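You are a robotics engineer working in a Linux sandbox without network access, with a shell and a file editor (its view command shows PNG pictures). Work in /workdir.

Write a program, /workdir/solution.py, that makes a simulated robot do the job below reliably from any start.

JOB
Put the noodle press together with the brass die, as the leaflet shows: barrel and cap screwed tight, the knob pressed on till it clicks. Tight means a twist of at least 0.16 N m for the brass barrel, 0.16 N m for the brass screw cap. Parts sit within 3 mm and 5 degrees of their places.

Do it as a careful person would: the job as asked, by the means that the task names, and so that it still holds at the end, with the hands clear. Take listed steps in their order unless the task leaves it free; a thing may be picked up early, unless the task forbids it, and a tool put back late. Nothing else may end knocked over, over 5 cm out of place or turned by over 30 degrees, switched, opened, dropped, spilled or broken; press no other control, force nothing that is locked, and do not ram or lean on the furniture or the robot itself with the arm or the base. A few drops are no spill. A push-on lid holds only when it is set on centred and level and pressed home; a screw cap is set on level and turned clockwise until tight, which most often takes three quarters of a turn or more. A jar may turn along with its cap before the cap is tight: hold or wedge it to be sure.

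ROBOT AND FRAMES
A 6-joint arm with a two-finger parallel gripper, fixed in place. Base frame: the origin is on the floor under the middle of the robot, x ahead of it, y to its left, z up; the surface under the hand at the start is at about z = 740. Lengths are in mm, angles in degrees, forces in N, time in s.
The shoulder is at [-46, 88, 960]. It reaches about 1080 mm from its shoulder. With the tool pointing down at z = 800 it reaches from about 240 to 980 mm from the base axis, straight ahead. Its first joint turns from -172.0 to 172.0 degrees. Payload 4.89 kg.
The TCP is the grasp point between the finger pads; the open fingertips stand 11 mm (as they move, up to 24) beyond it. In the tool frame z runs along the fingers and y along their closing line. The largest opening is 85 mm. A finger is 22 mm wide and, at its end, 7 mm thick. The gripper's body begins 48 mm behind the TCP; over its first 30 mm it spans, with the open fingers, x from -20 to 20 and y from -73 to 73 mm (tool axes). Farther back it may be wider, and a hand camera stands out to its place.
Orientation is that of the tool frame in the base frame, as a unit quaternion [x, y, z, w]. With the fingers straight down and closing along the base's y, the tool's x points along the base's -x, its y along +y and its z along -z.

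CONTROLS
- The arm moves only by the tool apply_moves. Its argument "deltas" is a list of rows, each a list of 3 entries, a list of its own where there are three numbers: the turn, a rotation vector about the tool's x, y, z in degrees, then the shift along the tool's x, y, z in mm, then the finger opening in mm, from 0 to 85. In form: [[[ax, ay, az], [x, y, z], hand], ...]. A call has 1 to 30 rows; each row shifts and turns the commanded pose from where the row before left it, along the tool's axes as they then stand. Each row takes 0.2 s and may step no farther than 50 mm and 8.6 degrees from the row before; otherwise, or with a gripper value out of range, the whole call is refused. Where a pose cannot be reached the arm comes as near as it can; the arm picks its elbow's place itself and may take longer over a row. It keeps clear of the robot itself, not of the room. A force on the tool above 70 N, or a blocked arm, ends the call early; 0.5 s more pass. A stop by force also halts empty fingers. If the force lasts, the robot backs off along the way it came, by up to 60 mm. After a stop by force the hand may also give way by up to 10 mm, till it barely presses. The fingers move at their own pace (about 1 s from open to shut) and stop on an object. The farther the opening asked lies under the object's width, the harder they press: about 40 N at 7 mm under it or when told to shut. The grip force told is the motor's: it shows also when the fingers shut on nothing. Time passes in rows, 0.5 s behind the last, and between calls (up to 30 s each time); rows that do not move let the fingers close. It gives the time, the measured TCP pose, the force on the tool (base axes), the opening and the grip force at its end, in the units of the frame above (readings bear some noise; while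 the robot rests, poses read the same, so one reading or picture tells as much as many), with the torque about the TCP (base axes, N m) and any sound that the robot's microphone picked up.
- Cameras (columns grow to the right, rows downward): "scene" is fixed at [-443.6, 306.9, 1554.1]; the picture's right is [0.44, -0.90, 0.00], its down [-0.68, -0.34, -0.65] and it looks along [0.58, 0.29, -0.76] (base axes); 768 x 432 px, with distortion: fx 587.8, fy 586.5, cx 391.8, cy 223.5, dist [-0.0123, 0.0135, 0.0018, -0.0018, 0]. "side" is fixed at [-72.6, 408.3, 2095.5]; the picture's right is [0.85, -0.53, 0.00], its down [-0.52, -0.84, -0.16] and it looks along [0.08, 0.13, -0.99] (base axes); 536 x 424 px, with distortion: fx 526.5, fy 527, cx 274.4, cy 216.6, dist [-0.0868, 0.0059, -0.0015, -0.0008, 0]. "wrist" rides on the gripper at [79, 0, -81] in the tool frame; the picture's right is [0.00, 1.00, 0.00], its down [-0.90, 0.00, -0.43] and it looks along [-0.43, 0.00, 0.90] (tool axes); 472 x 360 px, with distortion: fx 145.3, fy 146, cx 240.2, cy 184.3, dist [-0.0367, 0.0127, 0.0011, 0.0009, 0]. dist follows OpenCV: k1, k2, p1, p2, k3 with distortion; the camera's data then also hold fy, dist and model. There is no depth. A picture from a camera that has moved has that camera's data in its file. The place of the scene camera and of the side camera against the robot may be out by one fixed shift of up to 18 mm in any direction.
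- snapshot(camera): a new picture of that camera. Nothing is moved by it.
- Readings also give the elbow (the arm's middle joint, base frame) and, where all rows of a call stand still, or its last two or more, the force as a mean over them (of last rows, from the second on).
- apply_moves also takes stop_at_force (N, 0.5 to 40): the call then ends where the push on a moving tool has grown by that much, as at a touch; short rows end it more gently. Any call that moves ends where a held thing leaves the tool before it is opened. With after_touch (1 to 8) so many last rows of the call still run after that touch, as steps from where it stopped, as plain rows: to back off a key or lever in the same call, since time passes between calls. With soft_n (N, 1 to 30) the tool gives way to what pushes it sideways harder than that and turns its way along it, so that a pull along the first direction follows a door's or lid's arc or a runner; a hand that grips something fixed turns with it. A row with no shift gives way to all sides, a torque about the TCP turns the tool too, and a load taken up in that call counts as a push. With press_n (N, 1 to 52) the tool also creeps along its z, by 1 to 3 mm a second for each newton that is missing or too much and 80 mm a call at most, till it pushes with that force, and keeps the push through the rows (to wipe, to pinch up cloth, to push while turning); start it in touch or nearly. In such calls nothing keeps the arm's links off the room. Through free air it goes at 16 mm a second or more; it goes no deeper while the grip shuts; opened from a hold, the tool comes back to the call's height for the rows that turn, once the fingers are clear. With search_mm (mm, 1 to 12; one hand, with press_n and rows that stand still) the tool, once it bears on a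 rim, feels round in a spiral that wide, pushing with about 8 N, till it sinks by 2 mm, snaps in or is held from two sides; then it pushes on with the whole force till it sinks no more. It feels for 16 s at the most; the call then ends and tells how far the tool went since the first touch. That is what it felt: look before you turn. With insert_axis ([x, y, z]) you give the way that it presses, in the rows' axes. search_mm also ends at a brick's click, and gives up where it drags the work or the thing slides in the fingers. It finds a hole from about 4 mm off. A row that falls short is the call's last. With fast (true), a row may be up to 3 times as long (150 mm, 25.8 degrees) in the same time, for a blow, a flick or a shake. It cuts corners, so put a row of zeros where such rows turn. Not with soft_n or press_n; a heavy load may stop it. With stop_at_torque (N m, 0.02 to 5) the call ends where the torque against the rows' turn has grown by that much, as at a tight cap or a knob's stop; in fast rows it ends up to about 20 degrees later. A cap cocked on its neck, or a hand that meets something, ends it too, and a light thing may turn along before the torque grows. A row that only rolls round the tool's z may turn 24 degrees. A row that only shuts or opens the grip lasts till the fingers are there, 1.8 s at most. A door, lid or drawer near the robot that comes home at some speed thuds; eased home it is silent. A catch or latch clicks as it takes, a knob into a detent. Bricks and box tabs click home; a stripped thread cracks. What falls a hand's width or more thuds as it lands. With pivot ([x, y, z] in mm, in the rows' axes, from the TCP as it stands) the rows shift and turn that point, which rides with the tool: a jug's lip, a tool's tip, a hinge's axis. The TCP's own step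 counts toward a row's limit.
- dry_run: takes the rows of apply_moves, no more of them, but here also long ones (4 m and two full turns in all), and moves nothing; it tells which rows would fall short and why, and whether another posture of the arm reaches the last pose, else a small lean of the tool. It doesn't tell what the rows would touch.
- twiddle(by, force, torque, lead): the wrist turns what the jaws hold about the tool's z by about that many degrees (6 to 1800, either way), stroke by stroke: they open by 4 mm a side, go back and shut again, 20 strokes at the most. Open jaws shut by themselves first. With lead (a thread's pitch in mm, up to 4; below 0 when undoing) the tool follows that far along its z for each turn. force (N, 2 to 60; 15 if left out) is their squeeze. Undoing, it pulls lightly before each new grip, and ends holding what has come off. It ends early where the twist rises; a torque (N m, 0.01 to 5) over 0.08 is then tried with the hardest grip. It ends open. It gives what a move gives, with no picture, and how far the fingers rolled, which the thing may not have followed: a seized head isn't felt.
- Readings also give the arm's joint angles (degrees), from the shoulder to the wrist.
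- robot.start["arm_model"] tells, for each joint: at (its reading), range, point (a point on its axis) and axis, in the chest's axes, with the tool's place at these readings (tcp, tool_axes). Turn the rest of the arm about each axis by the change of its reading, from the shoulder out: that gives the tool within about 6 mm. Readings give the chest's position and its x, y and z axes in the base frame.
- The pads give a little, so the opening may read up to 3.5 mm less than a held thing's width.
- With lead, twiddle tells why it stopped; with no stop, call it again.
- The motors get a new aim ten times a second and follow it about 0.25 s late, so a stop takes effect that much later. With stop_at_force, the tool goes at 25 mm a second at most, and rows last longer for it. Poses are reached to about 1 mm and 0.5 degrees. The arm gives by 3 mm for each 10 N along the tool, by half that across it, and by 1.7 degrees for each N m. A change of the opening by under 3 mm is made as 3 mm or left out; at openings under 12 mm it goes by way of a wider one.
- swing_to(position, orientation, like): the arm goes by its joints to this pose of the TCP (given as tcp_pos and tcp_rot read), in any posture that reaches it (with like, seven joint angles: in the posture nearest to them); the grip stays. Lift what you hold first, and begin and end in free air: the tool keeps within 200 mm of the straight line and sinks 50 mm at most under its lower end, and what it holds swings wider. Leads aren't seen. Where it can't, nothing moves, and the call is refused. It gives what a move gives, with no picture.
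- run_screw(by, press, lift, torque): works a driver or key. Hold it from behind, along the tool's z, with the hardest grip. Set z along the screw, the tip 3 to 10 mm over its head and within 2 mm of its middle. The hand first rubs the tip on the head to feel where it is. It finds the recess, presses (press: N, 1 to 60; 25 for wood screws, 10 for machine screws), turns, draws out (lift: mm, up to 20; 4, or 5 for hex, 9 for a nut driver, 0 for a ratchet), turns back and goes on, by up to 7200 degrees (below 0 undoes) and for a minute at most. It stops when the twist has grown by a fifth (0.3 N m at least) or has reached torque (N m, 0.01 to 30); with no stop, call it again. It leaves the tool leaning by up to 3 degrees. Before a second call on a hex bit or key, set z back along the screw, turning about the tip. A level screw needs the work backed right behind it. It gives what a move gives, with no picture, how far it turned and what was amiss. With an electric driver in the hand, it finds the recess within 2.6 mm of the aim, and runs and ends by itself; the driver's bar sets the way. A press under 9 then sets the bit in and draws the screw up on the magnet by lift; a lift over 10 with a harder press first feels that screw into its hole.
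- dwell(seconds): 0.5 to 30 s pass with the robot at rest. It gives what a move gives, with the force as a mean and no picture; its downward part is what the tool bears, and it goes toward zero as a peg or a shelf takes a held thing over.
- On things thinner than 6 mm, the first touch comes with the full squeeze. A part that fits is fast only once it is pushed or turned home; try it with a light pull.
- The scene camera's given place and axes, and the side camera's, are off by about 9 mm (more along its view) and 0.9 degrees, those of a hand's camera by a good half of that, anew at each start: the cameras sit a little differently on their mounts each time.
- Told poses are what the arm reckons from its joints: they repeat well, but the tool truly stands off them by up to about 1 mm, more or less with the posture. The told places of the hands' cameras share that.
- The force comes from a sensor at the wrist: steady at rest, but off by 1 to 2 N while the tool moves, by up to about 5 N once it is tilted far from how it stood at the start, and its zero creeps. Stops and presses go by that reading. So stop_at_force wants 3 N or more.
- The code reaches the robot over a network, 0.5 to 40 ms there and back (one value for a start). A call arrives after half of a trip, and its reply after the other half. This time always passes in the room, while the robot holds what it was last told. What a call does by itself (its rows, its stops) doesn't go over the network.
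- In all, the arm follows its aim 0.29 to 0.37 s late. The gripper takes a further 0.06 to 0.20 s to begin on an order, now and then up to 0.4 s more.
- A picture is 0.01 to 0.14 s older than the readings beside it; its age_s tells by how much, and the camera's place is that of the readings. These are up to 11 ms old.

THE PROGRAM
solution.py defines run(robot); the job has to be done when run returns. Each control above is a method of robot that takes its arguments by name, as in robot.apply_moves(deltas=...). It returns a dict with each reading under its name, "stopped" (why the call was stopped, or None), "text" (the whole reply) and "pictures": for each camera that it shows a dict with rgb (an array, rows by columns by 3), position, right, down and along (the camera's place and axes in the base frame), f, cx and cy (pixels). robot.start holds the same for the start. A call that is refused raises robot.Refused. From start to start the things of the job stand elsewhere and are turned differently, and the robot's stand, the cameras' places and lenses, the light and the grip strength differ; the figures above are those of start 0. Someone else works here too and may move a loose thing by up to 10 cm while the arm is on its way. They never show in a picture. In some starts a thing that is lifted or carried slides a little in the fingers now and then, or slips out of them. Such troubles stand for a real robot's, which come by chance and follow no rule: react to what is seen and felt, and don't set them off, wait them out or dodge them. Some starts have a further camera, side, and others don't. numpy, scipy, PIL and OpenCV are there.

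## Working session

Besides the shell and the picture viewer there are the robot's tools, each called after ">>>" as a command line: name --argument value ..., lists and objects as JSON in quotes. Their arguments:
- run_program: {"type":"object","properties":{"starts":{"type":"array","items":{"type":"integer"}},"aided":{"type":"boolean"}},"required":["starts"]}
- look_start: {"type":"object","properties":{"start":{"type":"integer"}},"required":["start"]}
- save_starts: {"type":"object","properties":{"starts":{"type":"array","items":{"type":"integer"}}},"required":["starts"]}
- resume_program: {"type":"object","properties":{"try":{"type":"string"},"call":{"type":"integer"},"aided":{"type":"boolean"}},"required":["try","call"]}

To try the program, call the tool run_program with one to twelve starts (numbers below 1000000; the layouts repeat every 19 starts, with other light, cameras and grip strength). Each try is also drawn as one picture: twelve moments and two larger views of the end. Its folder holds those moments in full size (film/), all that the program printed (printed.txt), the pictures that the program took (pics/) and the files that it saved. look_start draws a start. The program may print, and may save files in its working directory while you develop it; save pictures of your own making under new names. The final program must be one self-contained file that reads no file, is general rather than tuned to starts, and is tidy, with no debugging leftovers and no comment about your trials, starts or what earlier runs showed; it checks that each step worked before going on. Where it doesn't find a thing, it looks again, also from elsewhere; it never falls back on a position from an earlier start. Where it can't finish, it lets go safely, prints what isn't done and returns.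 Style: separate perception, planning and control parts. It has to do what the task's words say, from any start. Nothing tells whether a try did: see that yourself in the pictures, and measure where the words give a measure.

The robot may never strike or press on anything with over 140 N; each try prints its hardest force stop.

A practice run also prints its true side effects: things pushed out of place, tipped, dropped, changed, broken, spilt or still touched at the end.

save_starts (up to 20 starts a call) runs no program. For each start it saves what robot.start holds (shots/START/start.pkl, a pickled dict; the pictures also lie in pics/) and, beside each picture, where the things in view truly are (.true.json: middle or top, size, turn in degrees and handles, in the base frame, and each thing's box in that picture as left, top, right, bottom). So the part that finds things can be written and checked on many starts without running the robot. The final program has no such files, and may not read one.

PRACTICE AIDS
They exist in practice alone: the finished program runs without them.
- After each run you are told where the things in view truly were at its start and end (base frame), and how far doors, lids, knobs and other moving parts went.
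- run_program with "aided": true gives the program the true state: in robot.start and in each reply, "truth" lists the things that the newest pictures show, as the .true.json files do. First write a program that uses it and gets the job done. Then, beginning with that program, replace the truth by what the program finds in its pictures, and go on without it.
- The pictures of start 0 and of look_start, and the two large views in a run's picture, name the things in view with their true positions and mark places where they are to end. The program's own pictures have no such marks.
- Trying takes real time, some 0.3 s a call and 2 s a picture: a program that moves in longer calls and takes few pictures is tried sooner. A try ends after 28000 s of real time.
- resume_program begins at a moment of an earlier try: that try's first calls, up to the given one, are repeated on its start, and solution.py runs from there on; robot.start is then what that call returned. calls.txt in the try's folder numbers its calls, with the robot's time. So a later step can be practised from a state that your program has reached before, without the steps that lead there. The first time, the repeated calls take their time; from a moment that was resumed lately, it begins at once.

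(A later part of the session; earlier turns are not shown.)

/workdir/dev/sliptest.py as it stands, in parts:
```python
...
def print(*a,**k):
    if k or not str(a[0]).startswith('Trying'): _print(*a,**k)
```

```bash
cd /workdir; cat > solution.py <<'E'
def run(robot):
    print(robot.start["text"])
    r=robot.dwell(seconds=3)
    print(r["text"])
E
grep -n "held\|slid\|slipped" runs/031_start1{14,29}/log.txt | cut -c1-220; sed -n 26,33p runs/031_start130/calls.txt
```

```text
runs/031_start114/log.txt:4:  69.4 bring #33 p14 [7.3, 658.8, 740.0] None held None
runs/031_start114/log.txt:22: 186.5 bring #92 p25 [7.0, 658.8, 740.0] None held None
runs/031_start114/log.txt:31: 315.3    # 114 apply_moves {} [153.1, 582.0, 1010.8] F [0.3, 0.0, 0.2] Tz -0.02 o 0.0 stopped in row 7: the held thing left the tool; the commande ['heard: thud']
runs/031_start114/log.txt:32: 315.3 assemble/bring #114 p28 TROUBLE Trouble the plunger slipped out of the fingers
runs/031_start114/log.txt:37: 347.9    # 130 apply_moves {} [251.1, 428.5, 817.9] F [-0.3, 0.5, 0.0] Tz -0.01 o 0.0 stopped in row 15: the held thing left the tool; the command []
runs/031_start114/log.txt:39: 347.9 assemble/set_down #130 p32 TROUBLE Trouble the plunger slipped out of the fingers
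runs/031_start114/log.txt:51: 446.2 bring #180 p44 [6.9, 659.1, 740.0] None held None
runs/031_start114/log.txt:60: 504.0 bring #209 p49 [6.8, 659.2, 740.0] None held None
runs/031_start114/log.txt:69: 648.8 bring #236 p54 [6.9, 659.1, 740.0] None held None
runs/031_start129/log.txt:4:  66.7 bring #33 p14 [-17.1, 691.0, 740.0] None held None
runs/031_start129/log.txt:18: 145.2    held p21 [3.4, -0.0] 4.34 None
runs/031_start129/log.txt:19: 145.2 assemble/bring #74 p21 TROUBLE Trouble the barrel slid in the fingers
runs/031_start129/log.txt:23: 175.2    # 91 apply_moves {} [143.3, 611.0, 850.5] F [0.1, -1.1, -0.6] Tz 0.01 o 39.2 stopped in row 7: the held thing left the tool; the commande []
runs/031_start129/log.txt:24: 175.2 assemble/pick #91 p24 TROUBLE Trouble the barrel slipped out of the fingers
runs/031_start129/log.txt:28: 210.3 bring #112 p30 [-17.4, 691.0, 740.0] None held None
runs/031_start129/log.txt:37: 336.9    # 134 apply_moves {} [133.2, 768.6, 1012.4] F [-0.3, -1.0, -0.2] Tz -0.01 o 0.0 stopped in row 7: the held thing left the tool; the commande ['heard: thud']
runs/031_start129/log.txt:38: 336.9 assemble/bring #134 p33 TROUBLE Trouble the plunger slipped out of the fingers
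runs/031_start129/log.txt:42: 359.9    # 149 apply_moves {} [74.9, 642.0, 789.7] F [-0.4, 1.1, -2.1] Tz 0.01 o 0.0 stopped in row 3: the held thing left the tool; the commande []
runs/031_start129/log.txt:44: 359.9 assemble/pick #149 p37 TROUBLE Trouble the plunger slipped out of the fingers
runs/031_start129/log.txt:48: 385.6    # 163 apply_moves {} [83.0, 638.9, 780.9] F [-0.6, 0.9, -1.1] Tz 0.0 o 0.0 stopped in row 1: the held thing left the tool; the commande []
runs/031_start129/log.txt:62: 479.3 bring #211 p51 [-17.7, 691.1, 740.0] None held None
runs/031_start129/log.txt:71: 535.9 bring #239 p56 [-17.5, 691.1, 740.0] None held None
runs/031_start129/log.txt:80: 676.3    # 263 apply_moves {} [71.2, 720.4, 980.3] F [-0.4, -0.1, -0.1] Tz 0.0 o 27.2 stopped in row 8: the held thing left the tool; the commande ['heard: thud']
runs/031_start129/log.txt:82: 676.3 assemble/bring #263 p59 TROUBLE Trouble the knob slipped out of the fingers
runs/031_start129/log.txt:95: 783.9 bring #317 p73 [-16.2, 690.7, 740.0] None held None
26 55.6 s apply_moves
27 55.6 s snapshot
28 56.7 s apply_moves
29 58.8 s apply_moves
30 62.2 s apply_moves
31 63.0 s apply_moves
32 64.3 s apply_moves
33 66.3 s apply_moves
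```

>>> resume_program --try "runs/031_start130" --call 29

```text
start 130: the program ran to its end; ended at 62 s after 1 calls; force stops 0; side effects: press die is still touched; picture: runs/032_start130/film.png
truly, at the start (base frame, mm): press stand middle [98.0, 664.0, 781.0], turned -158.0 degrees; brass noodle die middle [-129.0, 861.0, 745.0], turned -164.0 degrees; plunger middle [275.0, 762.0, 794.0], turned -54.0 degrees; brass barrel middle [58.0, 822.0, 768.0], turned -93.0 degrees; brass screw cap middle [165.0, 800.0, 747.0], turned 88.0 degrees; red knob middle [328.0, 690.0, 755.0], turned 158.0 degrees; long green strip middle [418.0, 690.0, 764.0], turned 90.0 degrees; long green strip middle [454.0, 690.0, 764.0], turned 90.0 degrees
truly, at the end (base frame, mm): press stand middle [98.0, 664.0, 781.0], turned -158.0 degrees; brass noodle die middle [-129.0, 861.0, 869.0], turned -164.0 degrees; plunger middle [275.0, 762.0, 794.0], turned -54.0 degrees; brass barrel middle [58.0, 822.0, 768.0], turned -93.0 degrees; brass screw cap middle [165.0, 800.0, 747.0], turned 88.0 degrees; red knob middle [328.0, 690.0, 755.0], turned 158.0 degrees; steel ribbon die middle [-120.0, 695.0, 745.0], turned 0.0 degrees; dough trough middle [-360.0, 865.0, 775.0], turned 2.0 degrees; noodle press leaflet middle [183.0, 991.0, 873.0], turned -8.0 degrees
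t: 58.8
tcp_pos: [-129.7, 860.9, 889.8]
tcp_rot: [1.0, 0.031, 0.0, 0.0]
ft_force: [0.6, -1.0, -1.0]
torque: [0.14, 0.09, 0.01]
opening: 43.7
grip_force: 46.9
joint angles: [93.7, 63.3, 0.0, 29.4, 92.7, 90.0, -89.9]
elbow: [29.0, 379.1, 1151.0]
joints allow a turn about the tool's z of: [260.0, -80.0]
chest position: [-0.1, -0.0, 960.0]
chest axes: [[1.0, 0.0, 0.0], [0.0, 1.0, 0.0], [0.0, 0.0, 1.0]]
t: 62.3
tcp_pos: [-129.7, 860.8, 889.7]
tcp_rot: [1.0, 0.031, 0.0, 0.0]
ft_force: [1.0, -1.0, -1.0]
mean force: [0.73, -0.65, -0.83]
torque: [0.14, 0.14, 0.0]
opening: 43.7
grip_force: 46.8
joint angles: [93.7, 63.3, 0.0, 29.4, 92.7, 90.0, -89.9]
elbow: [29.0, 379.1, 1151.0]
chest position: [-0.1, -0.0, 960.0]
chest axes: [[1.0, 0.0, 0.0], [0.0, 1.0, 0.0], [0.0, 0.0, 1.0]]
```

>>> resume_program --try "runs/031_start130" --call 30

```text
start 130: the program ran to its end; ended at 67 s after 1 calls; force stops 0; side effects: press die is still touched; picture: runs/033_start130/film.png
truly, at the start (base frame, mm): press stand middle [98.0, 664.0, 781.0], turned -158.0 degrees; brass noodle die middle [-129.0, 861.0, 745.0], turned -164.0 degrees; plunger middle [275.0, 762.0, 794.0], turned -54.0 degrees; brass barrel middle [58.0, 822.0, 768.0], turned -93.0 degrees; brass screw cap middle [165.0, 800.0, 747.0], turned 88.0 degrees; red knob middle [328.0, 690.0, 755.0], turned 158.0 degrees; long green strip middle [418.0, 690.0, 764.0], turned 90.0 degrees; long green strip middle [454.0, 690.0, 764.0], turned 90.0 degrees
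truly, at the end (base frame, mm): press stand middle [98.0, 664.0, 781.0], turned -158.0 degrees; brass noodle die middle [118.0, 740.0, 869.0], turned 88.0 degrees; plunger middle [275.0, 762.0, 794.0], turned -54.0 degrees; brass barrel middle [58.0, 822.0, 768.0], turned -93.0 degrees; brass screw cap middle [165.0, 800.0, 747.0], turned 88.0 degrees; red knob middle [328.0, 690.0, 755.0], turned 158.0 degrees; noodle press leaflet middle [183.0, 991.0, 873.0], turned -8.0 degrees; steel ribbon die middle [-120.0, 695.0, 745.0], turned 0.0 degrees; long green strip middle [418.0, 690.0, 764.0], turned 90.0 degrees; long green strip middle [454.0, 690.0, 764.0], turned 90.0 degrees; long green strip middle [490.0, 690.0, 764.0], turned 90.0 degrees
t: 63.1
tcp_pos: [118.9, 741.5, 889.3]
tcp_rot: [-0.611, 0.792, 0.0, -0.002]
ft_force: [0.3, -0.7, -0.5]
torque: [0.1, 0.04, 0.0]
opening: 43.7
grip_force: 46.9
joint angles: [75.0, 39.8, 0.0, 73.4, 113.0, 89.8, -0.2]
elbow: [124.0, 265.1, 1286.0]
joints allow a turn about the tool's z of: [170.0, -170.0]
chest position: [-0.0, -0.0, 960.0]
chest axes: [[1.0, 0.0, -0.0001], [0.0, 1.0, 0.0], [0.0001, 0.0, 1.0]]
t: 66.7
tcp_pos: [118.9, 741.7, 889.4]
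tcp_rot: [-0.611, 0.792, 0.001, -0.002]
ft_force: [0.3, -0.8, -0.6]
mean force: [0.26, -0.86, -0.51]
torque: [0.12, 0.05, 0.0]
opening: 43.7
grip_force: 46.8
joint angles: [75.0, 39.8, 0.0, 73.5, 113.1, 89.8, -0.3]
elbow: [124.1, 264.9, 1287.2]
chest position: [-0.1, -0.0, 960.0]
chest axes: [[1.0, 0.0, 0.0], [0.0, 1.0, 0.0], [0.0, 0.0, 1.0]]
```

>>> resume_program --try "runs/021_start101" --call 30

```text
start 101: the program ran to its end; ended at 64 s after 1 calls; force stops 0; side effects: none; picture: runs/034_start101/film.png
truly, at the start (base frame, mm): press stand middle [490.0, 516.0, 781.0], turned -41.0 degrees; brass noodle die middle [409.0, 366.0, 745.0], turned 161.0 degrees; plunger middle [345.0, 432.0, 794.0], turned -82.0 degrees; brass barrel middle [418.0, 711.0, 768.0], turned -140.0 degrees; brass screw cap middle [527.0, 285.0, 747.0], turned 24.0 degrees; red knob middle [732.0, 316.0, 755.0], turned 80.0 degrees; steel ribbon die middle [371.0, 612.0, 745.0], turned -45.0 degrees
truly, at the end (base frame, mm): press stand middle [490.0, 516.0, 781.0], turned -41.0 degrees; brass noodle die middle [448.0, 413.0, 745.0], turned 92.0 degrees; plunger middle [345.0, 432.0, 794.0], turned -82.0 degrees; brass barrel middle [418.0, 711.0, 768.0], turned -140.0 degrees; brass screw cap middle [527.0, 285.0, 747.0], turned 24.0 degrees; red knob middle [732.0, 316.0, 755.0], turned 80.0 degrees; steel ribbon die middle [371.0, 612.0, 745.0], turned -45.0 degrees; noodle press leaflet middle [755.0, 617.0, 873.0], turned -33.0 degrees; long green strip middle [748.0, 228.0, 764.0], turned 45.0 degrees; long green strip middle [774.0, 202.0, 764.0], turned 45.0 degrees
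t: 60.8
tcp_pos: [509.4, 506.2, 889.6]
tcp_rot: [-0.286, 0.958, -0.003, -0.003]
ft_force: [0.4, -0.4, 0.7]
torque: [0.04, 0.04, 0.0]
opening: 31.4
grip_force: 0.0
joint angles: [37.0, 31.5, 0.0, 87.4, 118.6, 90.2, 3.7]
elbow: [233.2, 140.1, 1322.3]
joints allow a turn about the tool's z of: [170.0, -170.0]
chest position: [-0.0, 0.2, 959.9]
chest axes: [[1.0, 0.0, -0.0001], [0.0, 1.0, 0.0], [0.0001, 0.0, 1.0]]
heard: thud
stopped in row 6: the held thing left the tool; the commanded pose is now the measured one
t: 64.3
tcp_pos: [509.4, 505.9, 889.6]
tcp_rot: [-0.286, 0.958, -0.001, -0.001]
ft_force: [0.1, -0.6, 0.5]
mean force: [0.16, -0.39, 0.51]
torque: [0.08, 0.0, 0.01]
opening: 31.4
grip_force: 0.1
joint angles: [37.0, 31.5, 0.0, 87.6, 118.8, 90.1, 3.7]
elbow: [232.9, 138.9, 1323.1]
chest position: [-0.1, 0.1, 959.9]
chest axes: [[1.0, 0.0, 0.0], [0.0, 1.0, 0.0], [0.0, 0.0, 1.0]]
```

>>> resume_program --try "runs/021_start105" --call 30

```text
start 105: the program ran to its end; ended at 68 s after 1 calls; force stops 0; side effects: none; picture: runs/035_start105/film.png
truly, at the start (base frame, mm): press stand middle [81.0, 739.0, 781.0], turned -74.0 degrees; brass noodle die middle [-68.0, 584.0, 745.0], turned 146.0 degrees; plunger middle [44.0, 601.0, 794.0], turned -94.0 degrees; brass barrel middle [-84.0, 786.0, 768.0], turned 57.0 degrees; brass screw cap middle [249.0, 720.0, 747.0], turned 62.0 degrees; red knob middle [168.0, 610.0, 755.0], turned -17.0 degrees; steel ribbon die middle [-170.0, 695.0, 745.0], turned 0.0 degrees
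truly, at the end (base frame, mm): press stand middle [81.0, 739.0, 781.0], turned -74.0 degrees; brass noodle die middle [-36.0, 627.0, 745.0], turned 146.0 degrees; plunger middle [44.0, 601.0, 794.0], turned -94.0 degrees; brass barrel middle [-84.0, 786.0, 768.0], turned 57.0 degrees; brass screw cap middle [249.0, 720.0, 747.0], turned 62.0 degrees; red knob middle [168.0, 610.0, 755.0], turned -17.0 degrees; steel ribbon die middle [-170.0, 695.0, 745.0], turned 0.0 degrees; noodle press leaflet middle [87.0, 952.0, 873.0], turned 1.0 degrees; long green strip middle [368.0, 690.0, 764.0], turned 90.0 degrees; long green strip middle [404.0, 690.0, 764.0], turned 90.0 degrees
t: 64.7
tcp_pos: [7.1, 688.7, 890.2]
tcp_rot: [-0.669, 0.743, 0.001, 0.0]
ft_force: [0.0, -0.2, -1.3]
torque: [0.01, 0.0, -0.01]
opening: 31.2
grip_force: 0.1
joint angles: [83.2, 33.0, 0.0, 85.0, 118.0, 89.9, -0.9]
elbow: [80.8, 231.1, 1316.1]
joints allow a turn about the tool's z of: [170.0, -170.0]
chest position: [0.0, -0.1, 960.0]
chest axes: [[1.0, -0.0001, 0.0], [0.0001, 1.0, 0.0], [0.0, 0.0, 1.0]]
heard: thud
stopped in row 5: the held thing left the tool; the commanded pose is now the measured one
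t: 68.2
tcp_pos: [7.1, 688.6, 890.0]
tcp_rot: [-0.669, 0.743, 0.001, 0.0]
ft_force: [0.0, -0.3, -1.1]
mean force: [-0.07, -0.38, -1.19]
torque: [0.03, 0.02, 0.0]
opening: 31.2
grip_force: 0.0
joint angles: [83.2, 33.0, 0.0, 85.2, 118.3, 89.9, -0.9]
elbow: [81.0, 230.1, 1316.9]
chest position: [-0.1, -0.1, 960.0]
chest axes: [[1.0, 0.0, 0.0], [0.0, 1.0, 0.0], [0.0, 0.0, 1.0]]
```

>>> resume_program --try "runs/031_start130" --call 38

```text
start 130: the program ran to its end; ended at 80 s after 1 calls; force stops 0; side effects: none; picture: runs/036_start130/film.png
truly, at the start (base frame, mm): press stand middle [98.0, 664.0, 781.0], turned -158.0 degrees; brass noodle die middle [-129.0, 861.0, 745.0], turned -164.0 degrees; plunger middle [275.0, 762.0, 794.0], turned -54.0 degrees; brass barrel middle [58.0, 822.0, 768.0], turned -93.0 degrees; brass screw cap middle [165.0, 800.0, 747.0], turned 88.0 degrees; red knob middle [328.0, 690.0, 755.0], turned 158.0 degrees; long green strip middle [418.0, 690.0, 764.0], turned 90.0 degrees; long green strip middle [454.0, 690.0, 764.0], turned 90.0 degrees
truly, at the end (base frame, mm): press stand middle [98.0, 664.0, 781.0], turned -158.0 degrees; brass noodle die middle [119.0, 741.0, 753.0], turned 66.0 degrees; plunger middle [275.0, 762.0, 794.0], turned -54.0 degrees; brass barrel middle [58.0, 822.0, 768.0], turned -93.0 degrees; brass screw cap middle [165.0, 800.0, 747.0], turned 88.0 degrees; red knob middle [328.0, 690.0, 755.0], turned 158.0 degrees; noodle press leaflet middle [183.0, 991.0, 873.0], turned -8.0 degrees; steel ribbon die middle [-120.0, 695.0, 745.0], turned 0.0 degrees; long green strip middle [418.0, 690.0, 764.0], turned 90.0 degrees; dough trough middle [-360.0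, 865.0, 775.0], turned 2.0 degrees; long green strip middle [454.0, 690.0, 764.0], turned 90.0 degrees
taken
t: 79.6
tcp_pos: [46.3, 807.7, 909.5]
tcp_rot: [-0.624, 0.782, -0.001, -0.001]
ft_force: [0.0, -0.6, 0.0]
mean force: [-0.06, -0.76, 0.25]
torque: [0.1, 0.0, 0.01]
opening: 85.3
grip_force: 0.2
joint angles: [81.4, 48.1, 0.0, 55.5, 103.5, 90.0, 4.2]
elbow: [100.0, 313.9, 1244.1]
chest position: [-0.1, -0.0, 960.0]
chest axes: [[1.0, 0.0, 0.0], [0.0, 1.0, 0.0], [0.0, 0.0, 1.0]]
```

```bash
cd /workdir; ls runs/031_start130/film runs/031_start130/pics | head -70 | tr '\n' ' '; cat runs/036_start130/printed.txt | head -3
```

```text
runs/031_start130/film: 00_0s.png 01_20s.png 02_50s.png 03_75s.png 04_101s.png 05_133s.png 06_160s.png 07_204s.png 08_344s.png 09_431s.png 10_515s.png 11_673s.png  runs/031_start130/pics: 000_scene.json 000_scene.png 000_side.json 000_side.png 000_wrist.json 000_wrist.png 001_scene.json 001_scene.png 002_side.json 002_side.png 003_wrist.json 003_wrist.png 008_wrist.json 008_wrist.png 009_wrist.json 009_wrist.png 012_wrist.json 012_wrist.png 014_wrist.json 014_wrist.png 017_wrist.json 017_wrist.png 019_wrist.json 019_wrist.png 022_wrist.json 022_wrist.png 026_wrist.json 026_wrist.png 030_wrist.json 030_wrist.png 034_wrist.json 034_wrist.png 044_wrist.json 044_wrist.png 048_wrist.json 048_wrist.png 052_wrist.json 052_wrist.png 055_wrist.json 055_wrist.png 060_wrist.json 060_wrist.png 063_wrist.json 063_wrist.png 082_wrist.json 082_wrist.png 085_wrist.json 085_wrist.png 089_wrist.json 089_wrist.png 100_wrist.json 100_wrist.png 104_wrist.json 104_wrist.png 107_wrist.json taken
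t: 79.6
tcp_pos: [46.3, 807.7, 909.5]
```

```bash
cd /workdir; sed -n '/431.3 locate/,$p' runs/031_start130/log.txt | cut -c1-190; echo; sed -n 1,22p runs/031_start130/log.txt | cut -c1-190
```

```text
 431.3 locate #180 p44 plunger 90.0 [257.8, 544.4, 121.8] 1.0 None
 442.5 pick #187 p46 12.0 [0.4, 0.0, 104.0] pitch -0.04 spin 0.0
 450.4    held p48 [-5.8, 2.7] 1.68 None
 450.4 bring #192 p48 [97.6, 664.0, 740.0] None held None
 454.0    # 193 apply_moves {'stop_at_force': 12.0} [98.4, 663.9, 994.6] F [1.1, -1.3, 0.4] Tz 0.02 o 12.0 stopped in row 12: the force on the tool changed by as much  []
 462.4    # 194 apply_moves {'press_n': 12.0, 'search_mm': 4.0} [98.3, 662.9, 935.6] F [0.6, 1.4, 2.9] Tz 0.01 o 12.0  []
 464.0 insert #195 p48 88.0 [98.5, 663.3, 932.0]
 478.0    # 201 apply_moves {'stop_at_force': 5.0} [98.2, 664.0, 959.4] F [0.7, 0.4, 1.1] Tz 0.02 o 0.0 stopped in row 9: the force on the tool changed by as much a []
 480.6    # 202 apply_moves {'press_n': 15.0} [98.3, 664.0, 959.3] F [0.9, -2.1, 15.2] Tz 0.02 o 0.0  []
 481.7    MISS assemble/seat/press_home 4.0 0.16 [98.3, 664.0, 963.3] []
 483.0    # 204 apply_moves {'stop_at_force': 5.0} [98.2, 664.1, 959.4] F [1.1, 0.0, 1.1] Tz 0.02 o 0.0 stopped in row 4: the force on the tool changed by as much a []
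 484.0 press_home #205 p48 plunger 195.0 196.0
 489.8 locate #209 p49 cap 90.0 [164.7, 800.2, 0.0] 1.0 None
 500.9 pick #216 p51 58.4 [-0.1, -0.0, 23.2] pitch -0.14 spin 0.1
 508.0 bring #221 p53 [97.7, 663.7, 740.0] None held None
 517.1    # 223 apply_moves {'stop_at_force': 6.0} [98.6, 663.5, 913.4] F [1.4, -0.9, 0.5] Tz 0.0 o 58.0 stopped in row 5: the force on the tool changed by as much a []
 517.1 insert #223 p53 150.2 [98.6, 663.5, 913.4]
 571.2    # 224 twiddle {'by': 720.0, 'force': 30, 'torque': 0.24, 'lead': 1.7} [98.3, 664.1, 912.4] F [0.7, -0.6, 0.6] Tz 0.02 o 72.9  ['fingers rolled: 720.0']
 610.8    # 225 twiddle {'by': 720.0, 'force': 30, 'torque': 0.24, 'lead': 1.7} [98.0, 663.9, 912.5] F [0.2, -1.2, -0.3] Tz 0.0 o 72.0 the twist at the wrist rose to the torque asked for ['f
 623.6    # 231 apply_moves {'stop_at_force': 5.0} [91.2, 640.6, 923.0] F [1.5, -0.3, 1.5] Tz 0.02 o 0.0 stopped in row 7: the force on the tool changed by as much a []
 625.4 press_home #232 p53 cap 158.6 159.0
 631.6 locate #236 p54 knob 90.0 [328.7, 686.8, 0.0] 1.0 None
 642.7 pick #243 p56 39.3 [0.4, -0.0, 31.3] pitch 0.1 spin 0.3
 649.9 bring #248 p58 [97.2, 663.9, 740.0] None held None
 653.8    # 249 apply_moves {'stop_at_force': 6.0} [97.0, 664.6, 957.8] F [0.0, -1.4, -0.5] Tz 0.03 o 38.4 stopped in row 16: the force on the tool changed by as much  []
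 653.8 insert #249 p58 186.5 [97.0, 664.6, 957.8]
 663.8    # 255 apply_moves {'stop_at_force': 5.0} [97.1, 664.3, 978.9] F [0.4, -0.3, 0.2] Tz 0.02 o 0.0 stopped in row 8: the force on the tool changed by as much a []
 666.5    # 256 apply_moves {'press_n': 52.0} [96.6, 664.4, 977.2] F [-2.3, -9.6, 53.5] Tz 0.01 o 0.0  ['heard: snap']
 667.5    MISS assemble/seat/press_home 4.16 0.72 [96.6, 664.4, 981.2] []
 669.0    # 258 apply_moves {'stop_at_force': 5.0} [97.6, 667.1, 977.7] F [-0.3, -2.0, 5.9] Tz -0.01 o 0.0 stopped in row 5: the force on the tool changed by as much a []
 670.0    MISS assemble/seat/press_home 3.58 0.49 [97.2, 665.1, 1000.4] []
 670.0 press_home #259 p58 knob 213.3 214.0
 673.1 cpu 67.76

  29.1 get_bearings #18 p9 [-0.1, -3.6, 5.9, -0.4, 0.2, -0.2] [98.0, 664.2, 740.0] None {'stand': 0.98, 'cap': 0.97, 'brass die': 0.9, 'barrel': 0.89, 'knob': 0.89, 'plunger': 0.46}
  47.4 locate #21 p10 brass die 90.0 [-129.7, 860.9, 0.0] 0.96 None
  56.7 pick #28 p12 43.7 [-0.3, -0.0, 25.9] pitch 0.0 spin -89.9
  62.2    # 30 apply_moves {} [107.5, 746.7, 890.1] F [0.7, -0.9, 0.5] Tz 0.0 o 31.3 stopped in row 15: the held thing left the tool; the command ['heard: thud']
  62.2    MISS assemble/bring 12.39 5.25 [118.3, 740.6, 890.0] []
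  62.2 assemble/bring #30 p12 TROUBLE Trouble the brass die slipped out of the fingers
  68.8 search #35 p13 brass die 180.0
  75.3 locate #38 p14 brass die 90.0 [15.6, 744.1, 0.0] 1.0 None
  87.5 pick #45 p16 44.1 [0.6, -0.0, 26.4] pitch -0.08 spin -9.9
  95.3 bring #50 p18 [98.1, 664.2, 740.0] None held None
  99.6    # 51 apply_moves {'stop_at_force': 5.0} [98.5, 665.0, 844.8] F [0.5, 0.0, 0.5] Tz 0.02 o 44.1 stopped in row 12: the force on the tool changed by as much  []
  99.6 insert #51 p18 78.4 [98.5, 665.0, 844.8]
 110.5    # 57 apply_moves {'stop_at_force': 5.0} [97.8, 664.4, 851.6] F [0.5, -0.5, 0.8] Tz 0.0 o 0.0 stopped in row 9: the force on the tool changed by as much a []
 113.1    # 58 apply_moves {'press_n': 15.0} [97.8, 664.5, 851.4] F [-0.3, -3.8, 16.0] Tz 0.01 o 0.0  []
 114.1    MISS assemble/seat/press_home 4.0 0.05 [97.8, 664.5, 855.4] []
 115.5    # 60 apply_moves {'stop_at_force': 5.0} [97.8, 664.4, 851.5] F [0.3, -0.4, 0.6] Tz 0.0 o 0.0 stopped in row 4: the force on the tool changed by as much a []
 116.6 press_home #61 p18 brass die 87.1 88.0
 122.2 locate #65 p19 barrel -3.3 [58.7, 821.1, 266.7] 0.98 None
 136.2 pick #72 p21 50.8 [-52.2, -0.0, 5.7] pitch 93.46 spin -6.1
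 148.3    # 75 apply_moves {'stop_at_force': 4.0} [13.8, 809.9, 775.3] F [-0.7, -1.3, -1.8] Tz 0.01 o 50.8 stopped in row 20: the force on the tool changed by as much  []
 151.8 set_down #77 p21 [14.0, 810.1, 834.0] -3.3 [18.1, 824.2, -106.4]
 155.7 locate #80 p22 barrel -3.3 [18.1, 824.5, -106.5] 0.97 None
```

View /workdir/runs/031_start130/film.png

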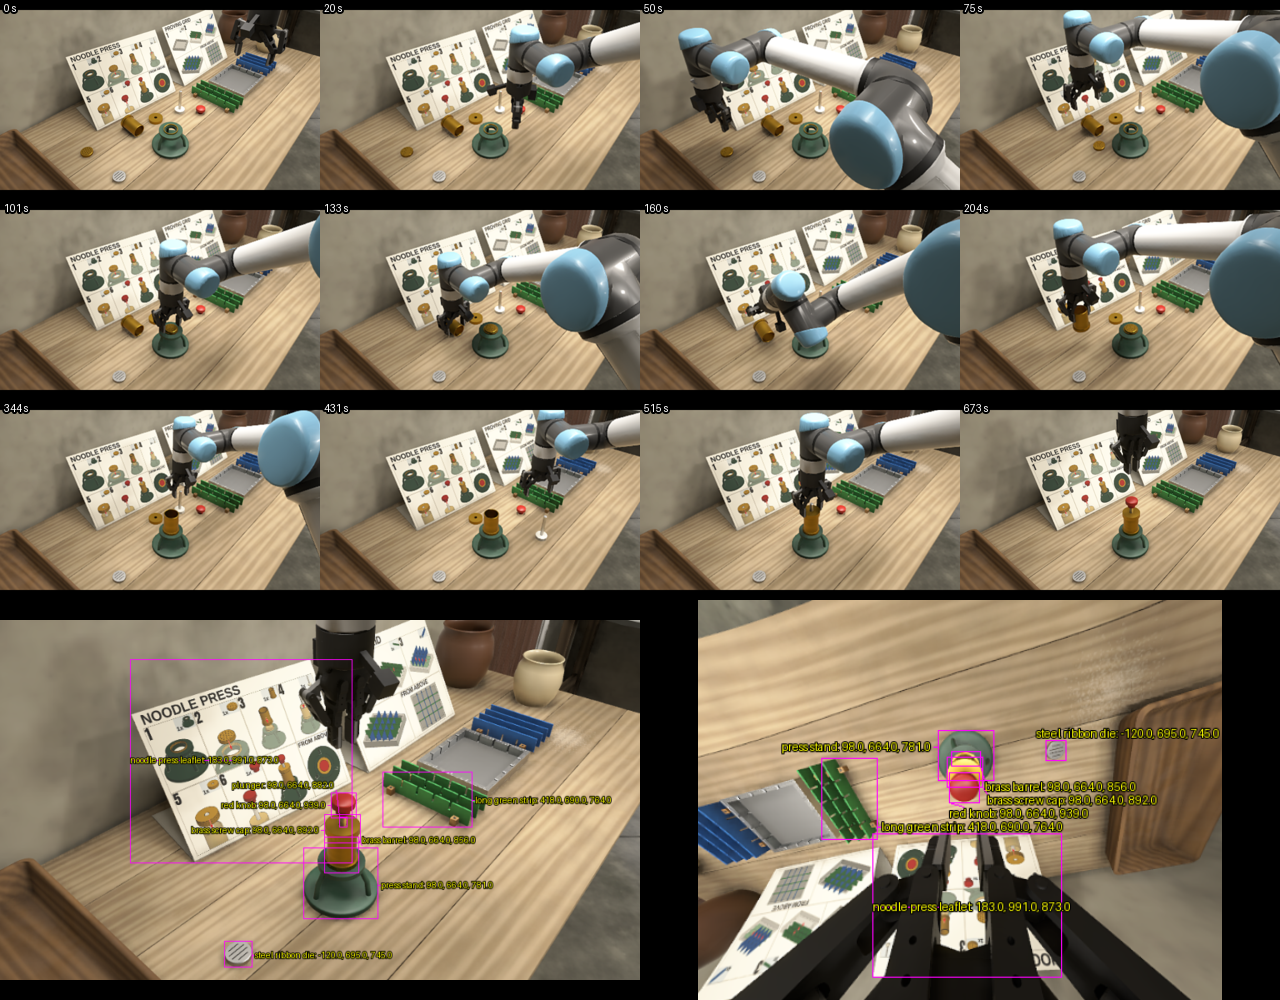

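>>> resume_program --try "runs/031_start130" --call 30 --aided true

```text
start 130: the program ran to its end; ended at 67 s after 1 calls; force stops 0; side effects: press die is still touched; picture: runs/037_start130/film.png
truly, at the start (base frame, mm): press stand middle [98.0, 664.0, 781.0], turned -158.0 degrees; brass noodle die middle [-129.0, 861.0, 745.0], turned -164.0 degrees; plunger middle [275.0, 762.0, 794.0], turned -54.0 degrees; brass barrel middle [58.0, 822.0, 768.0], turned -93.0 degrees; brass screw cap middle [165.0, 800.0, 747.0], turned 88.0 degrees; red knob middle [328.0, 690.0, 755.0], turned 158.0 degrees; long green strip middle [418.0, 690.0, 764.0], turned 90.0 degrees; long green strip middle [454.0, 690.0, 764.0], turned 90.0 degrees
truly, at the end (base frame, mm): press stand middle [98.0, 664.0, 781.0], turned -158.0 degrees; brass noodle die middle [118.0, 740.0, 869.0], turned 88.0 degrees; plunger middle [275.0, 762.0, 794.0], turned -54.0 degrees; brass barrel middle [58.0, 822.0, 768.0], turned -93.0 degrees; brass screw cap middle [165.0, 800.0, 747.0], turned 88.0 degrees; red knob middle [328.0, 690.0, 755.0], turned 158.0 degrees; noodle press leaflet middle [183.0, 991.0, 873.0], turned -8.0 degrees; steel ribbon die middle [-120.0, 695.0, 745.0], turned 0.0 degrees; long green strip middle [418.0, 690.0, 764.0], turned 90.0 degrees; long green strip middle [454.0, 690.0, 764.0], turned 90.0 degrees; long green strip middle [490.0, 690.0, 764.0], turned 90.0 degrees
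t: 63.1
tcp_pos: [118.9, 741.5, 889.3]
tcp_rot: [-0.611, 0.792, 0.0, -0.002]
ft_force: [0.3, -0.7, -0.5]
torque: [0.1, 0.04, 0.0]
opening: 43.7
grip_force: 46.9
joint angles: [75.0, 39.8, 0.0, 73.4, 113.0, 89.8, -0.2]
elbow: [124.0, 265.1, 1286.0]
joints allow a turn about the tool's z of: [170.0, -170.0]
chest position: [-0.0, -0.0, 960.0]
chest axes: [[1.0, 0.0, -0.0001], [0.0, 1.0, 0.0], [0.0001, 0.0, 1.0]]
t: 66.7
tcp_pos: [118.9, 741.7, 889.4]
tcp_rot: [-0.611, 0.792, 0.001, -0.002]
ft_force: [0.3, -0.8, -0.6]
mean force: [0.26, -0.86, -0.51]
torque: [0.12, 0.05, 0.0]
opening: 43.7
grip_force: 46.8
joint angles: [75.0, 39.8, 0.0, 73.5, 113.1, 89.8, -0.3]
elbow: [124.1, 264.9, 1287.2]
chest position: [-0.1, -0.0, 960.0]
chest axes: [[1.0, 0.0, 0.0], [0.0, 1.0, 0.0], [0.0, 0.0, 1.0]]
```

```bash
cd /workdir; cat > solution.py <<'E'
def run(robot):
    s=robot.start
    print(s["text"]); print([(t['name'],t['centre'],t['tilt']) for t in s.get('truth') or []])
    for i in range(14):
        r=robot.apply_moves(deltas=[[[0,0,0],[0,0,-1.0],38.8],[[0,0,0],[0,0,0],38.8],[[0,0,0],[0,0,0],38.8]])
        t={t['name']:(t['centre'],t['tilt']) for t in robot.snapshot(camera="wrist").get('truth') or []}
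        print(r["tcp_pos"],r["ft_force"],r["stopped"],t.get('brass barrel'),t.get('press stand'))
        if r["ft_force"][2]<-16: break
E
```

```text
(no output)
```

>>> resume_program --try "runs/031_start133" --call 95 --aided true

```text
start 133: the program ran to its end; ended at 223 s after 28 calls; force stops 0; side effects: press barrel is still touched; picture: runs/038_start133/film.png
truly, at the start (base frame, mm): press stand middle [8.0, 659.0, 781.0], turned 98.0 degrees; brass noodle die middle [-111.0, 538.0, 745.0], turned 77.0 degrees; plunger middle [154.0, 582.0, 794.0], turned 55.0 degrees; brass barrel middle [-186.0, 743.0, 768.0], turned -98.0 degrees; brass screw cap middle [18.0, 487.0, 747.0], turned 57.0 degrees; red knob middle [282.0, 558.0, 755.0], turned -11.0 degrees; long green strip middle [368.0, 640.0, 764.0], turned 90.0 degrees; long green strip middle [404.0, 640.0, 764.0], turned 90.0 degrees; long green strip middle [440.0, 640.0, 764.0], turned 90.0 degrees; noodle press leaflet middle [112.0, 891.0, 873.0], turned -2.0 degrees; slotted pan middle [600.0, 640.0, 754.0], turned 0.0 degrees
truly, at the end (base frame, mm): press stand middle [6.0, 659.0, 781.0], turned 97.0 degrees; brass noodle die middle [6.0, 659.0, 823.0], turned 70.0 degrees; plunger middle [154.0, 582.0, 794.0], turned 55.0 degrees; brass barrel middle [6.0, 662.0, 874.0], turned -130.0 degrees; brass screw cap middle [18.0, 487.0, 747.0], turned 57.0 degrees; red knob middle [282.0, 558.0, 755.0], turned -11.0 degrees; steel ribbon die middle [-170.0, 645.0, 745.0], turned 0.0 degrees; noodle press leaflet middle [112.0, 891.0, 873.0], turned -2.0 degrees; long green strip middle [368.0, 640.0, 764.0], turned 90.0 degrees; long green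 strip middle [404.0, 640.0, 764.0], turned 90.0 degrees
t: 204.5
tcp_pos: [5.9, 659.8, 886.7]
tcp_rot: [-0.659, 0.752, 0.002, 0.003]
ft_force: [1.8, -3.8, -2.3]
torque: [-0.01, 0.29, -0.02]
opening: 50.8
grip_force: 43.1
joint angles: [83.1, 29.7, 0.0, 91.2, 121.3, 90.1, 0.6]
elbow: [77.9, 210.1, 1329.0]
joints allow a turn about the tool's z of: [170.0, -170.0]
chest position: [0.1, 0.1, 960.0]
chest axes: [[1.0, 0.0, -0.0001], [0.0, 1.0, 0.0], [0.0001, 0.0, 1.0]]
stopped in row 3: the force on the tool changed by as much as was asked; the commanded pose now lies on the row's line, as far along as the tool got
[('press stand', [6.0, 659.0, 782.0], 0), ('brass noodle die', [6.0, 659.0, 823.0], 0), ('plunger', [154.0, 582.0, 794.0], 0), ('brass barrel', [6.0, 660.0, 860.0], 0), ('brass screw cap', [18.0, 487.0, 747.0], 0), ('red knob', [282.0, 558.0, 755.0], 0), ('steel ribbon die', [-170.0, 645.0, 745.0], 0), ('noodle press leaflet', [112.0, 891.0, 873.0], 0), ('long green strip', [368.0, 640.0, 764.0], 0), ('long green strip', [404.0, 640.0, 764.0], 0)]
[5.9, 659.9, 886.8] [0.3, -4.5, -4.1] None ([6.0, 660.0, 860.0], 0) ([6.0, 659.0, 782.0], 0)
[5.9, 659.9, 886.8] [0.0, -4.5, -4.4] None ([6.0, 660.0, 860.0], 0) ([6.0, 659.0, 782.0], 0)
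[5.8, 661.4, 889.6] [-0.5, -0.9, -3.2] None ([6.0, 661.0, 863.0], 1) ([6.0, 659.0, 781.0], 0)
[5.8, 661.4, 890.7] [0.0, -0.5, -3.3] None ([6.0, 661.0, 864.0], 1) ([6.0, 659.0, 781.0], 0)
[5.7, 661.3, 891.5] [-0.4, -0.6, -3.5] None ([6.0, 661.0, 865.0], 1) ([6.0, 659.0, 781.0], 0)
[5.4, 661.4, 892.8] [-0.3, -0.3, -3.5] None ([6.0, 661.0, 866.0], 1) ([6.0, 659.0, 781.0], 0)
[6.0, 661.4, 893.7] [-0.2, -0.5, -3.4] None ([6.0, 661.0, 867.0], 1) ([6.0, 659.0, 781.0], 0)
[5.8, 661.6, 894.8] [-0.1, -0.5, -3.6] None ([6.0, 661.0, 868.0], 1) ([6.0, 659.0, 781.0], 0)
[5.6, 661.6, 895.8] [0.1, -0.3, -3.5] None ([6.0, 661.0, 870.0], 1) ([6.0, 659.0, 781.0], 0)
[5.8, 661.8, 896.9] [-0.2, -0.4, -3.6] None ([6.0, 662.0, 871.0], 1) ([6.0, 659.0, 781.0], 0)
[5.7, 661.6, 897.9] [-0.3, -0.5, -3.3] None ([6.0, 662.0, 872.0], 1) ([6.0, 659.0, 781.0], 0)
[5.7, 661.6, 897.9] [0.2, -0.4, -3.1] None ([6.0, 662.0, 872.0], 1) ([6.0, 659.0, 781.0], 0)
[5.8, 661.9, 899.6] [-0.4, -0.4, -3.1] None ([6.0, 662.0, 873.0], 1) ([6.0, 659.0, 781.0], 0)
[5.9, 661.7, 900.5] [-0.3, -0.3, -3.3] None ([6.0, 662.0, 874.0], 1) ([6.0, 659.0, 781.0], 0)
```

```bash
cd /workdir && wc -l src/*.py && cat dev/build.sh && cat src/50_arm.py
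```

```text
   31 src/00_head.py
   84 src/05_parts.py
   79 src/10_geometry.py
  253 src/20_view.py
   41 src/22_calib.py
  175 src/24_detect.py
   85 src/26_scene.py
   67 src/28_hand.py
   85 src/30_kinematics.py
  239 src/40_plan.py
  125 src/50_arm.py
  150 src/60_lookout.py
  105 src/70_handler.py
  169 src/80_job.py
 1688 total
#!/bin/bash
cd /workdir; cat src/*.py > solution.py
[ "$1" = final ] || cat dev/hook.py $1 >> solution.py
python3 -m pyflakes solution.py 2>/dev/null; python3 -m py_compile solution.py && wc -l solution.py
# ----------------------------------------------------------------------------
# Control
# ----------------------------------------------------------------------------

LOW, HIGH, TOP = BENCH + 150.0, BENCH + 245.0, BENCH + 305.0


class Arm:
    """Moves in base coordinates, keeping track of the commanded pose and of what the fingers hold."""

    def __init__(self, robot):
        self.robot = robot
        self.kin = Kinematics(robot.start)
        self.hold = None
        self.sounds, self.bumps = [], 0
        self._read(robot.start)
        self.jaw = min(85.0, self.opening)
        self.aim = (self.pos, self.rot)

    def _read(self, reply):
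        self.pos = np.array(reply["tcp_pos"], float)
        self.rot = Rotation.from_quat(reply["tcp_rot"]).as_matrix()
        self.opening = reply["opening"]
        self.sounds += re.findall(r"heard: (.*)", reply["text"])

    def _call(self, control, **arguments):
        try:
            reply = getattr(self.robot, control)(**arguments)
        except self.robot.Refused as refusal:
            raise Trouble(f"the robot refused a call ({refusal})") from refusal
        self._read(reply)
        return reply

    def _row(self, turned=(0, 0, 0), shift=(0, 0, 0)):
        return [[float(v) for v in turned], [float(v) for v in shift], float(self.jaw)]

    def _rows(self, pos, rot, step, eased):
        pose, length, turned = self.kin.between(self.aim, (pos, rot))
        count = max(1, int(np.ceil(max(length / step, turned / 8.4))))
        weights = np.r_[0.3, 0.6, np.ones(count - 1), 0.6, 0.3] if eased and count > 1 else np.ones(count)
        rows, (last_pos, last_rot) = [], self.aim
        for fraction in np.cumsum(weights) / weights.sum():
            next_pos, next_rot = pose(fraction)
            rows.append(self._row(turn_between(last_rot, next_rot), last_rot.T @ (next_pos - last_pos)))
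            last_pos, last_rot = next_pos, next_rot
        return rows

    def _send(self, rows, **options):
        """Runs the rows. Returns why they were stopped, or None."""
        for first in range(0, len(rows), 30):
            stopped = self._call("apply_moves", deltas=rows[first:first + 30], **options)["stopped"]
            if stopped and "left the tool" in stopped and self.hold:
                self.aim = (self.pos, self.rot)
                raise Trouble(f"the {self.hold.part.name} slipped out of the fingers")
            if stopped and "passed its limit" in stopped:
                self.bumps += 1
            if stopped:
                return stopped
        return None

    def move(self, pos, rot=None, step=45.0):
        """A move through free air; it ends at rest."""
        rot = self.aim[1] if rot is None else rot
        stopped = self._send(self._rows(pos, rot, step, eased=True) + [self._row()])
        miss, twist = self.pos - pos, turn_between(rot, self.rot)
        if stopped or np.linalg.norm(miss) > 6.0:
            self.aim = (self.pos, self.rot)
            if stopped:
                raise Trouble(f"a move was stopped ({stopped})")
            if np.linalg.norm(miss) > 15.0:
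                raise NoWay("a move fell short")
            return
        trust = 0.8 if np.linalg.norm(miss) > 0.8 else 0.4
        self.aim = (pos + trust * miss, rot @ turn(twist * (0.8 if np.linalg.norm(twist) > 0.45 else 0.3)))

    def rise_to(self, z, step=45.0):
        """Goes straight up to this height, as far as it is within reach."""
        if z > self.pos[2] + 1.0:
            self.move(self.kin.within_reach(at(self.aim[0], z), self.aim[1]), step=step)

    def feel(self, pos, force, step=3.0):
        """A slow straight move that ends at a touch. Returns whether it touched."""
        origin, rot = self.aim
        stopped = self._send(self._rows(pos, rot, step, eased=False), stop_at_force=force)
        way = unit(pos - origin)
        self.aim = (origin + way * ((self.pos - origin) @ way) if stopped else pos, rot)
        return bool(stopped)

    def press(self, force, search=None):
        """Pushes along the tool with this force; with `search`, it first feels round for the way in."""
        options = {"search_mm": search} if search else {}
        self._send([self._row()] * 10, press_n=force, **options)
        self.aim = (self.pos, self.aim[1])

    def twiddle(self, by, torque, lead):
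        """Turns the held part stroke by stroke. Returns how far it went and whether the twist ended it."""
        reply = self._call("twiddle", by=by, force=30, torque=torque, lead=lead)
        self.aim, self.jaw = (self.pos, self.rot), min(85.0, self.opening)
        return abs(reply.get("fingers rolled", 0.0)), "twist" in (reply["stopped"] or "")

    def set_jaw(self, opening):
        self.jaw = float(np.clip(opening, 0.0, 85.0))
        self._send([self._row()])

    def grip(self, width):
        """Shuts the fingers firmly. Returns whether they have something of this width."""
        self.set_jaw(width - 12.0)
        return self.has(width)

    def has(self, width):
        return abs(self.opening - width) < 3.5

    def picture(self, camera):
        return self.robot.snapshot(camera=camera)["pictures"][camera]

    @property
    def yaw(self):
        return bearing(self.rot[:, 0])

    @property
    def load(self):
        """The held part's pose in the base frame."""
        return self.hold.pose.from_frame(self.pos, self.rot)
```

```bash
cd /workdir && cat src/70_handler.py
```

```text
class Handler:
    """Picks loose parts up, stands them upright and puts them down."""

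    def __init__(self, lookout):
        self.lookout, self.arm, self.scene = lookout, lookout.arm, lookout.scene
        self.failed = []            # grasps that the hand did not get to, or on which it met something
        self.slide_limit = 2.6      # pixels
        self.safe_height = BENCH    # above this the hand is free to move aside

    def held_fit(self, view, start):
        return fit_held(view, self.arm.hold.part, self.arm.load, self.arm.rot[:, 1], start)

    def check_hold(self, view):
        """Makes sure that the part is still in the fingers, and as it was gripped."""
        hold = self.arm.hold
        if not self.arm.has(hold.width):
            raise Trouble(f"the {hold.part.name} slipped out of the fingers")
        if self.held_fit(view, hold.seen)[1] > self.slide_limit:
            self.slide_limit += 0.5
            raise Trouble(f"the {hold.part.name} slid in the fingers")

    def pick(self, sighting, must_turn):
        arm, part = self.arm, sighting.part
        grasp = self.lookout.planner(jaw_for(part.width), part).grasp(sighting, arm.yaw, self.failed, must_turn)
        arm.jaw = jaw_for(grasp.width)
        if not self.lookout.travel(grasp.above, grasp.rot):
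            self.failed.append(grasp)
            raise Trouble(f"the hand did not get to the {part.name}")
        self.safe_height = grasp.above[2]
        if not sighting.stays(self.lookout.look(chart=False)):
            self.scene.doubted.append(sighting)
            raise Trouble(f"the {part.name} is not where it was seen")
        if arm.feel(grasp.pos, 7.0, step=4.0):
            self.failed.append(grasp)
            raise Trouble(f"the fingers met something beside the {part.name}")
        if not arm.grip(grasp.width):
            self.scene.doubted.append(sighting)
            if arm.opening > grasp.width:
                self.failed.append(grasp)
            raise Trouble(f"the fingers missed the {part.name}")
        arm.hold = grasp.hold(sighting, arm.pos, arm.rot)
        self.scene.remove(sighting)
        arm.hold.seen = self.held_fit(self.lookout.view(), np.zeros(2))[0]
        arm.move(grasp.above, step=20.0)

    def release(self, z):
        """Opens the fingers round the part and draws them straight up to this height."""
        width, self.arm.hold = self.arm.hold.width, None
        self.arm.set_jaw(width + 14.0)
        self.arm.rise_to(z, step=15.0)

    def set_down(self):
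        """Puts the held part on a free spot, as nearly upright as the hold allows."""
        arm, part, planner = self.arm, self.arm.hold.part, self.lookout.planner()
        for pos, rot, sighting in planner.set_downs(arm.pos, self.scene.stand):
            if not self.lookout.travel(pos + 25.0 * UP, rot):
                continue
            self.safe_height = pos[2] + rise_over(part, sighting.pose, pos)
            arm.feel(pos - 12.0 * UP, 4.0, step=1.5)
            self.scene.restore(part, sighting)
            self.release(self.safe_height)
            return
        raise Trouble(f"there is no free spot for the {part.name}")

    def fetch(self, part):
        """Ends with the part hanging upright in the hand, in line with the tool."""
        last_slope = None
        for _ in range(7):
            sighting = self.lookout.locate(part)
            self.pick(sighting, must_turn=sighting.slope == last_slope)
            if sighting.slope == 90.0 and abs(self.arm.hold.pitch) < 3.0:
                return
            last_slope = sighting.slope
            self.set_down()
        raise Trouble(f"the {part.name} could not be stood upright")

    def clear_hand(self):
        """Lifts clear and puts down whatever is still in the fingers."""
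        arm = self.arm
        if arm.hold and not arm.grip(arm.hold.width):
            self.scene.restore(arm.hold.part)
            arm.hold = None
        if not arm.hold:
            arm.set_jaw(arm.opening + 20.0)
        elif arm.pos[2] < self.safe_height - 3.0:
            self.ease_free()
        arm.rise_to(self.safe_height, step=15.0)
        if arm.hold:
            self.set_down()

    def ease_free(self):
        """Pulls the held part up lightly; if it is fast to something, the fingers leave it there."""
        arm, part, origin = self.arm, self.arm.hold.part, self.arm.aim[0]
        if arm.feel(origin + 14.0 * UP, 6.0, step=1.5):
            arm.feel(origin, 12.0, step=1.5)
            self.release(self.safe_height + 30.0)
            raise DeadEnd(f"the {part.name} is stuck")

    def let_go_below(self):
        """Lowers the held part straight down until it bears, and leaves it there."""
        arm, z = self.arm, self.arm.pos[2]
        arm.feel(at(arm.aim[0], BENCH + 10.0), 4.0)
        self.release(z)
```

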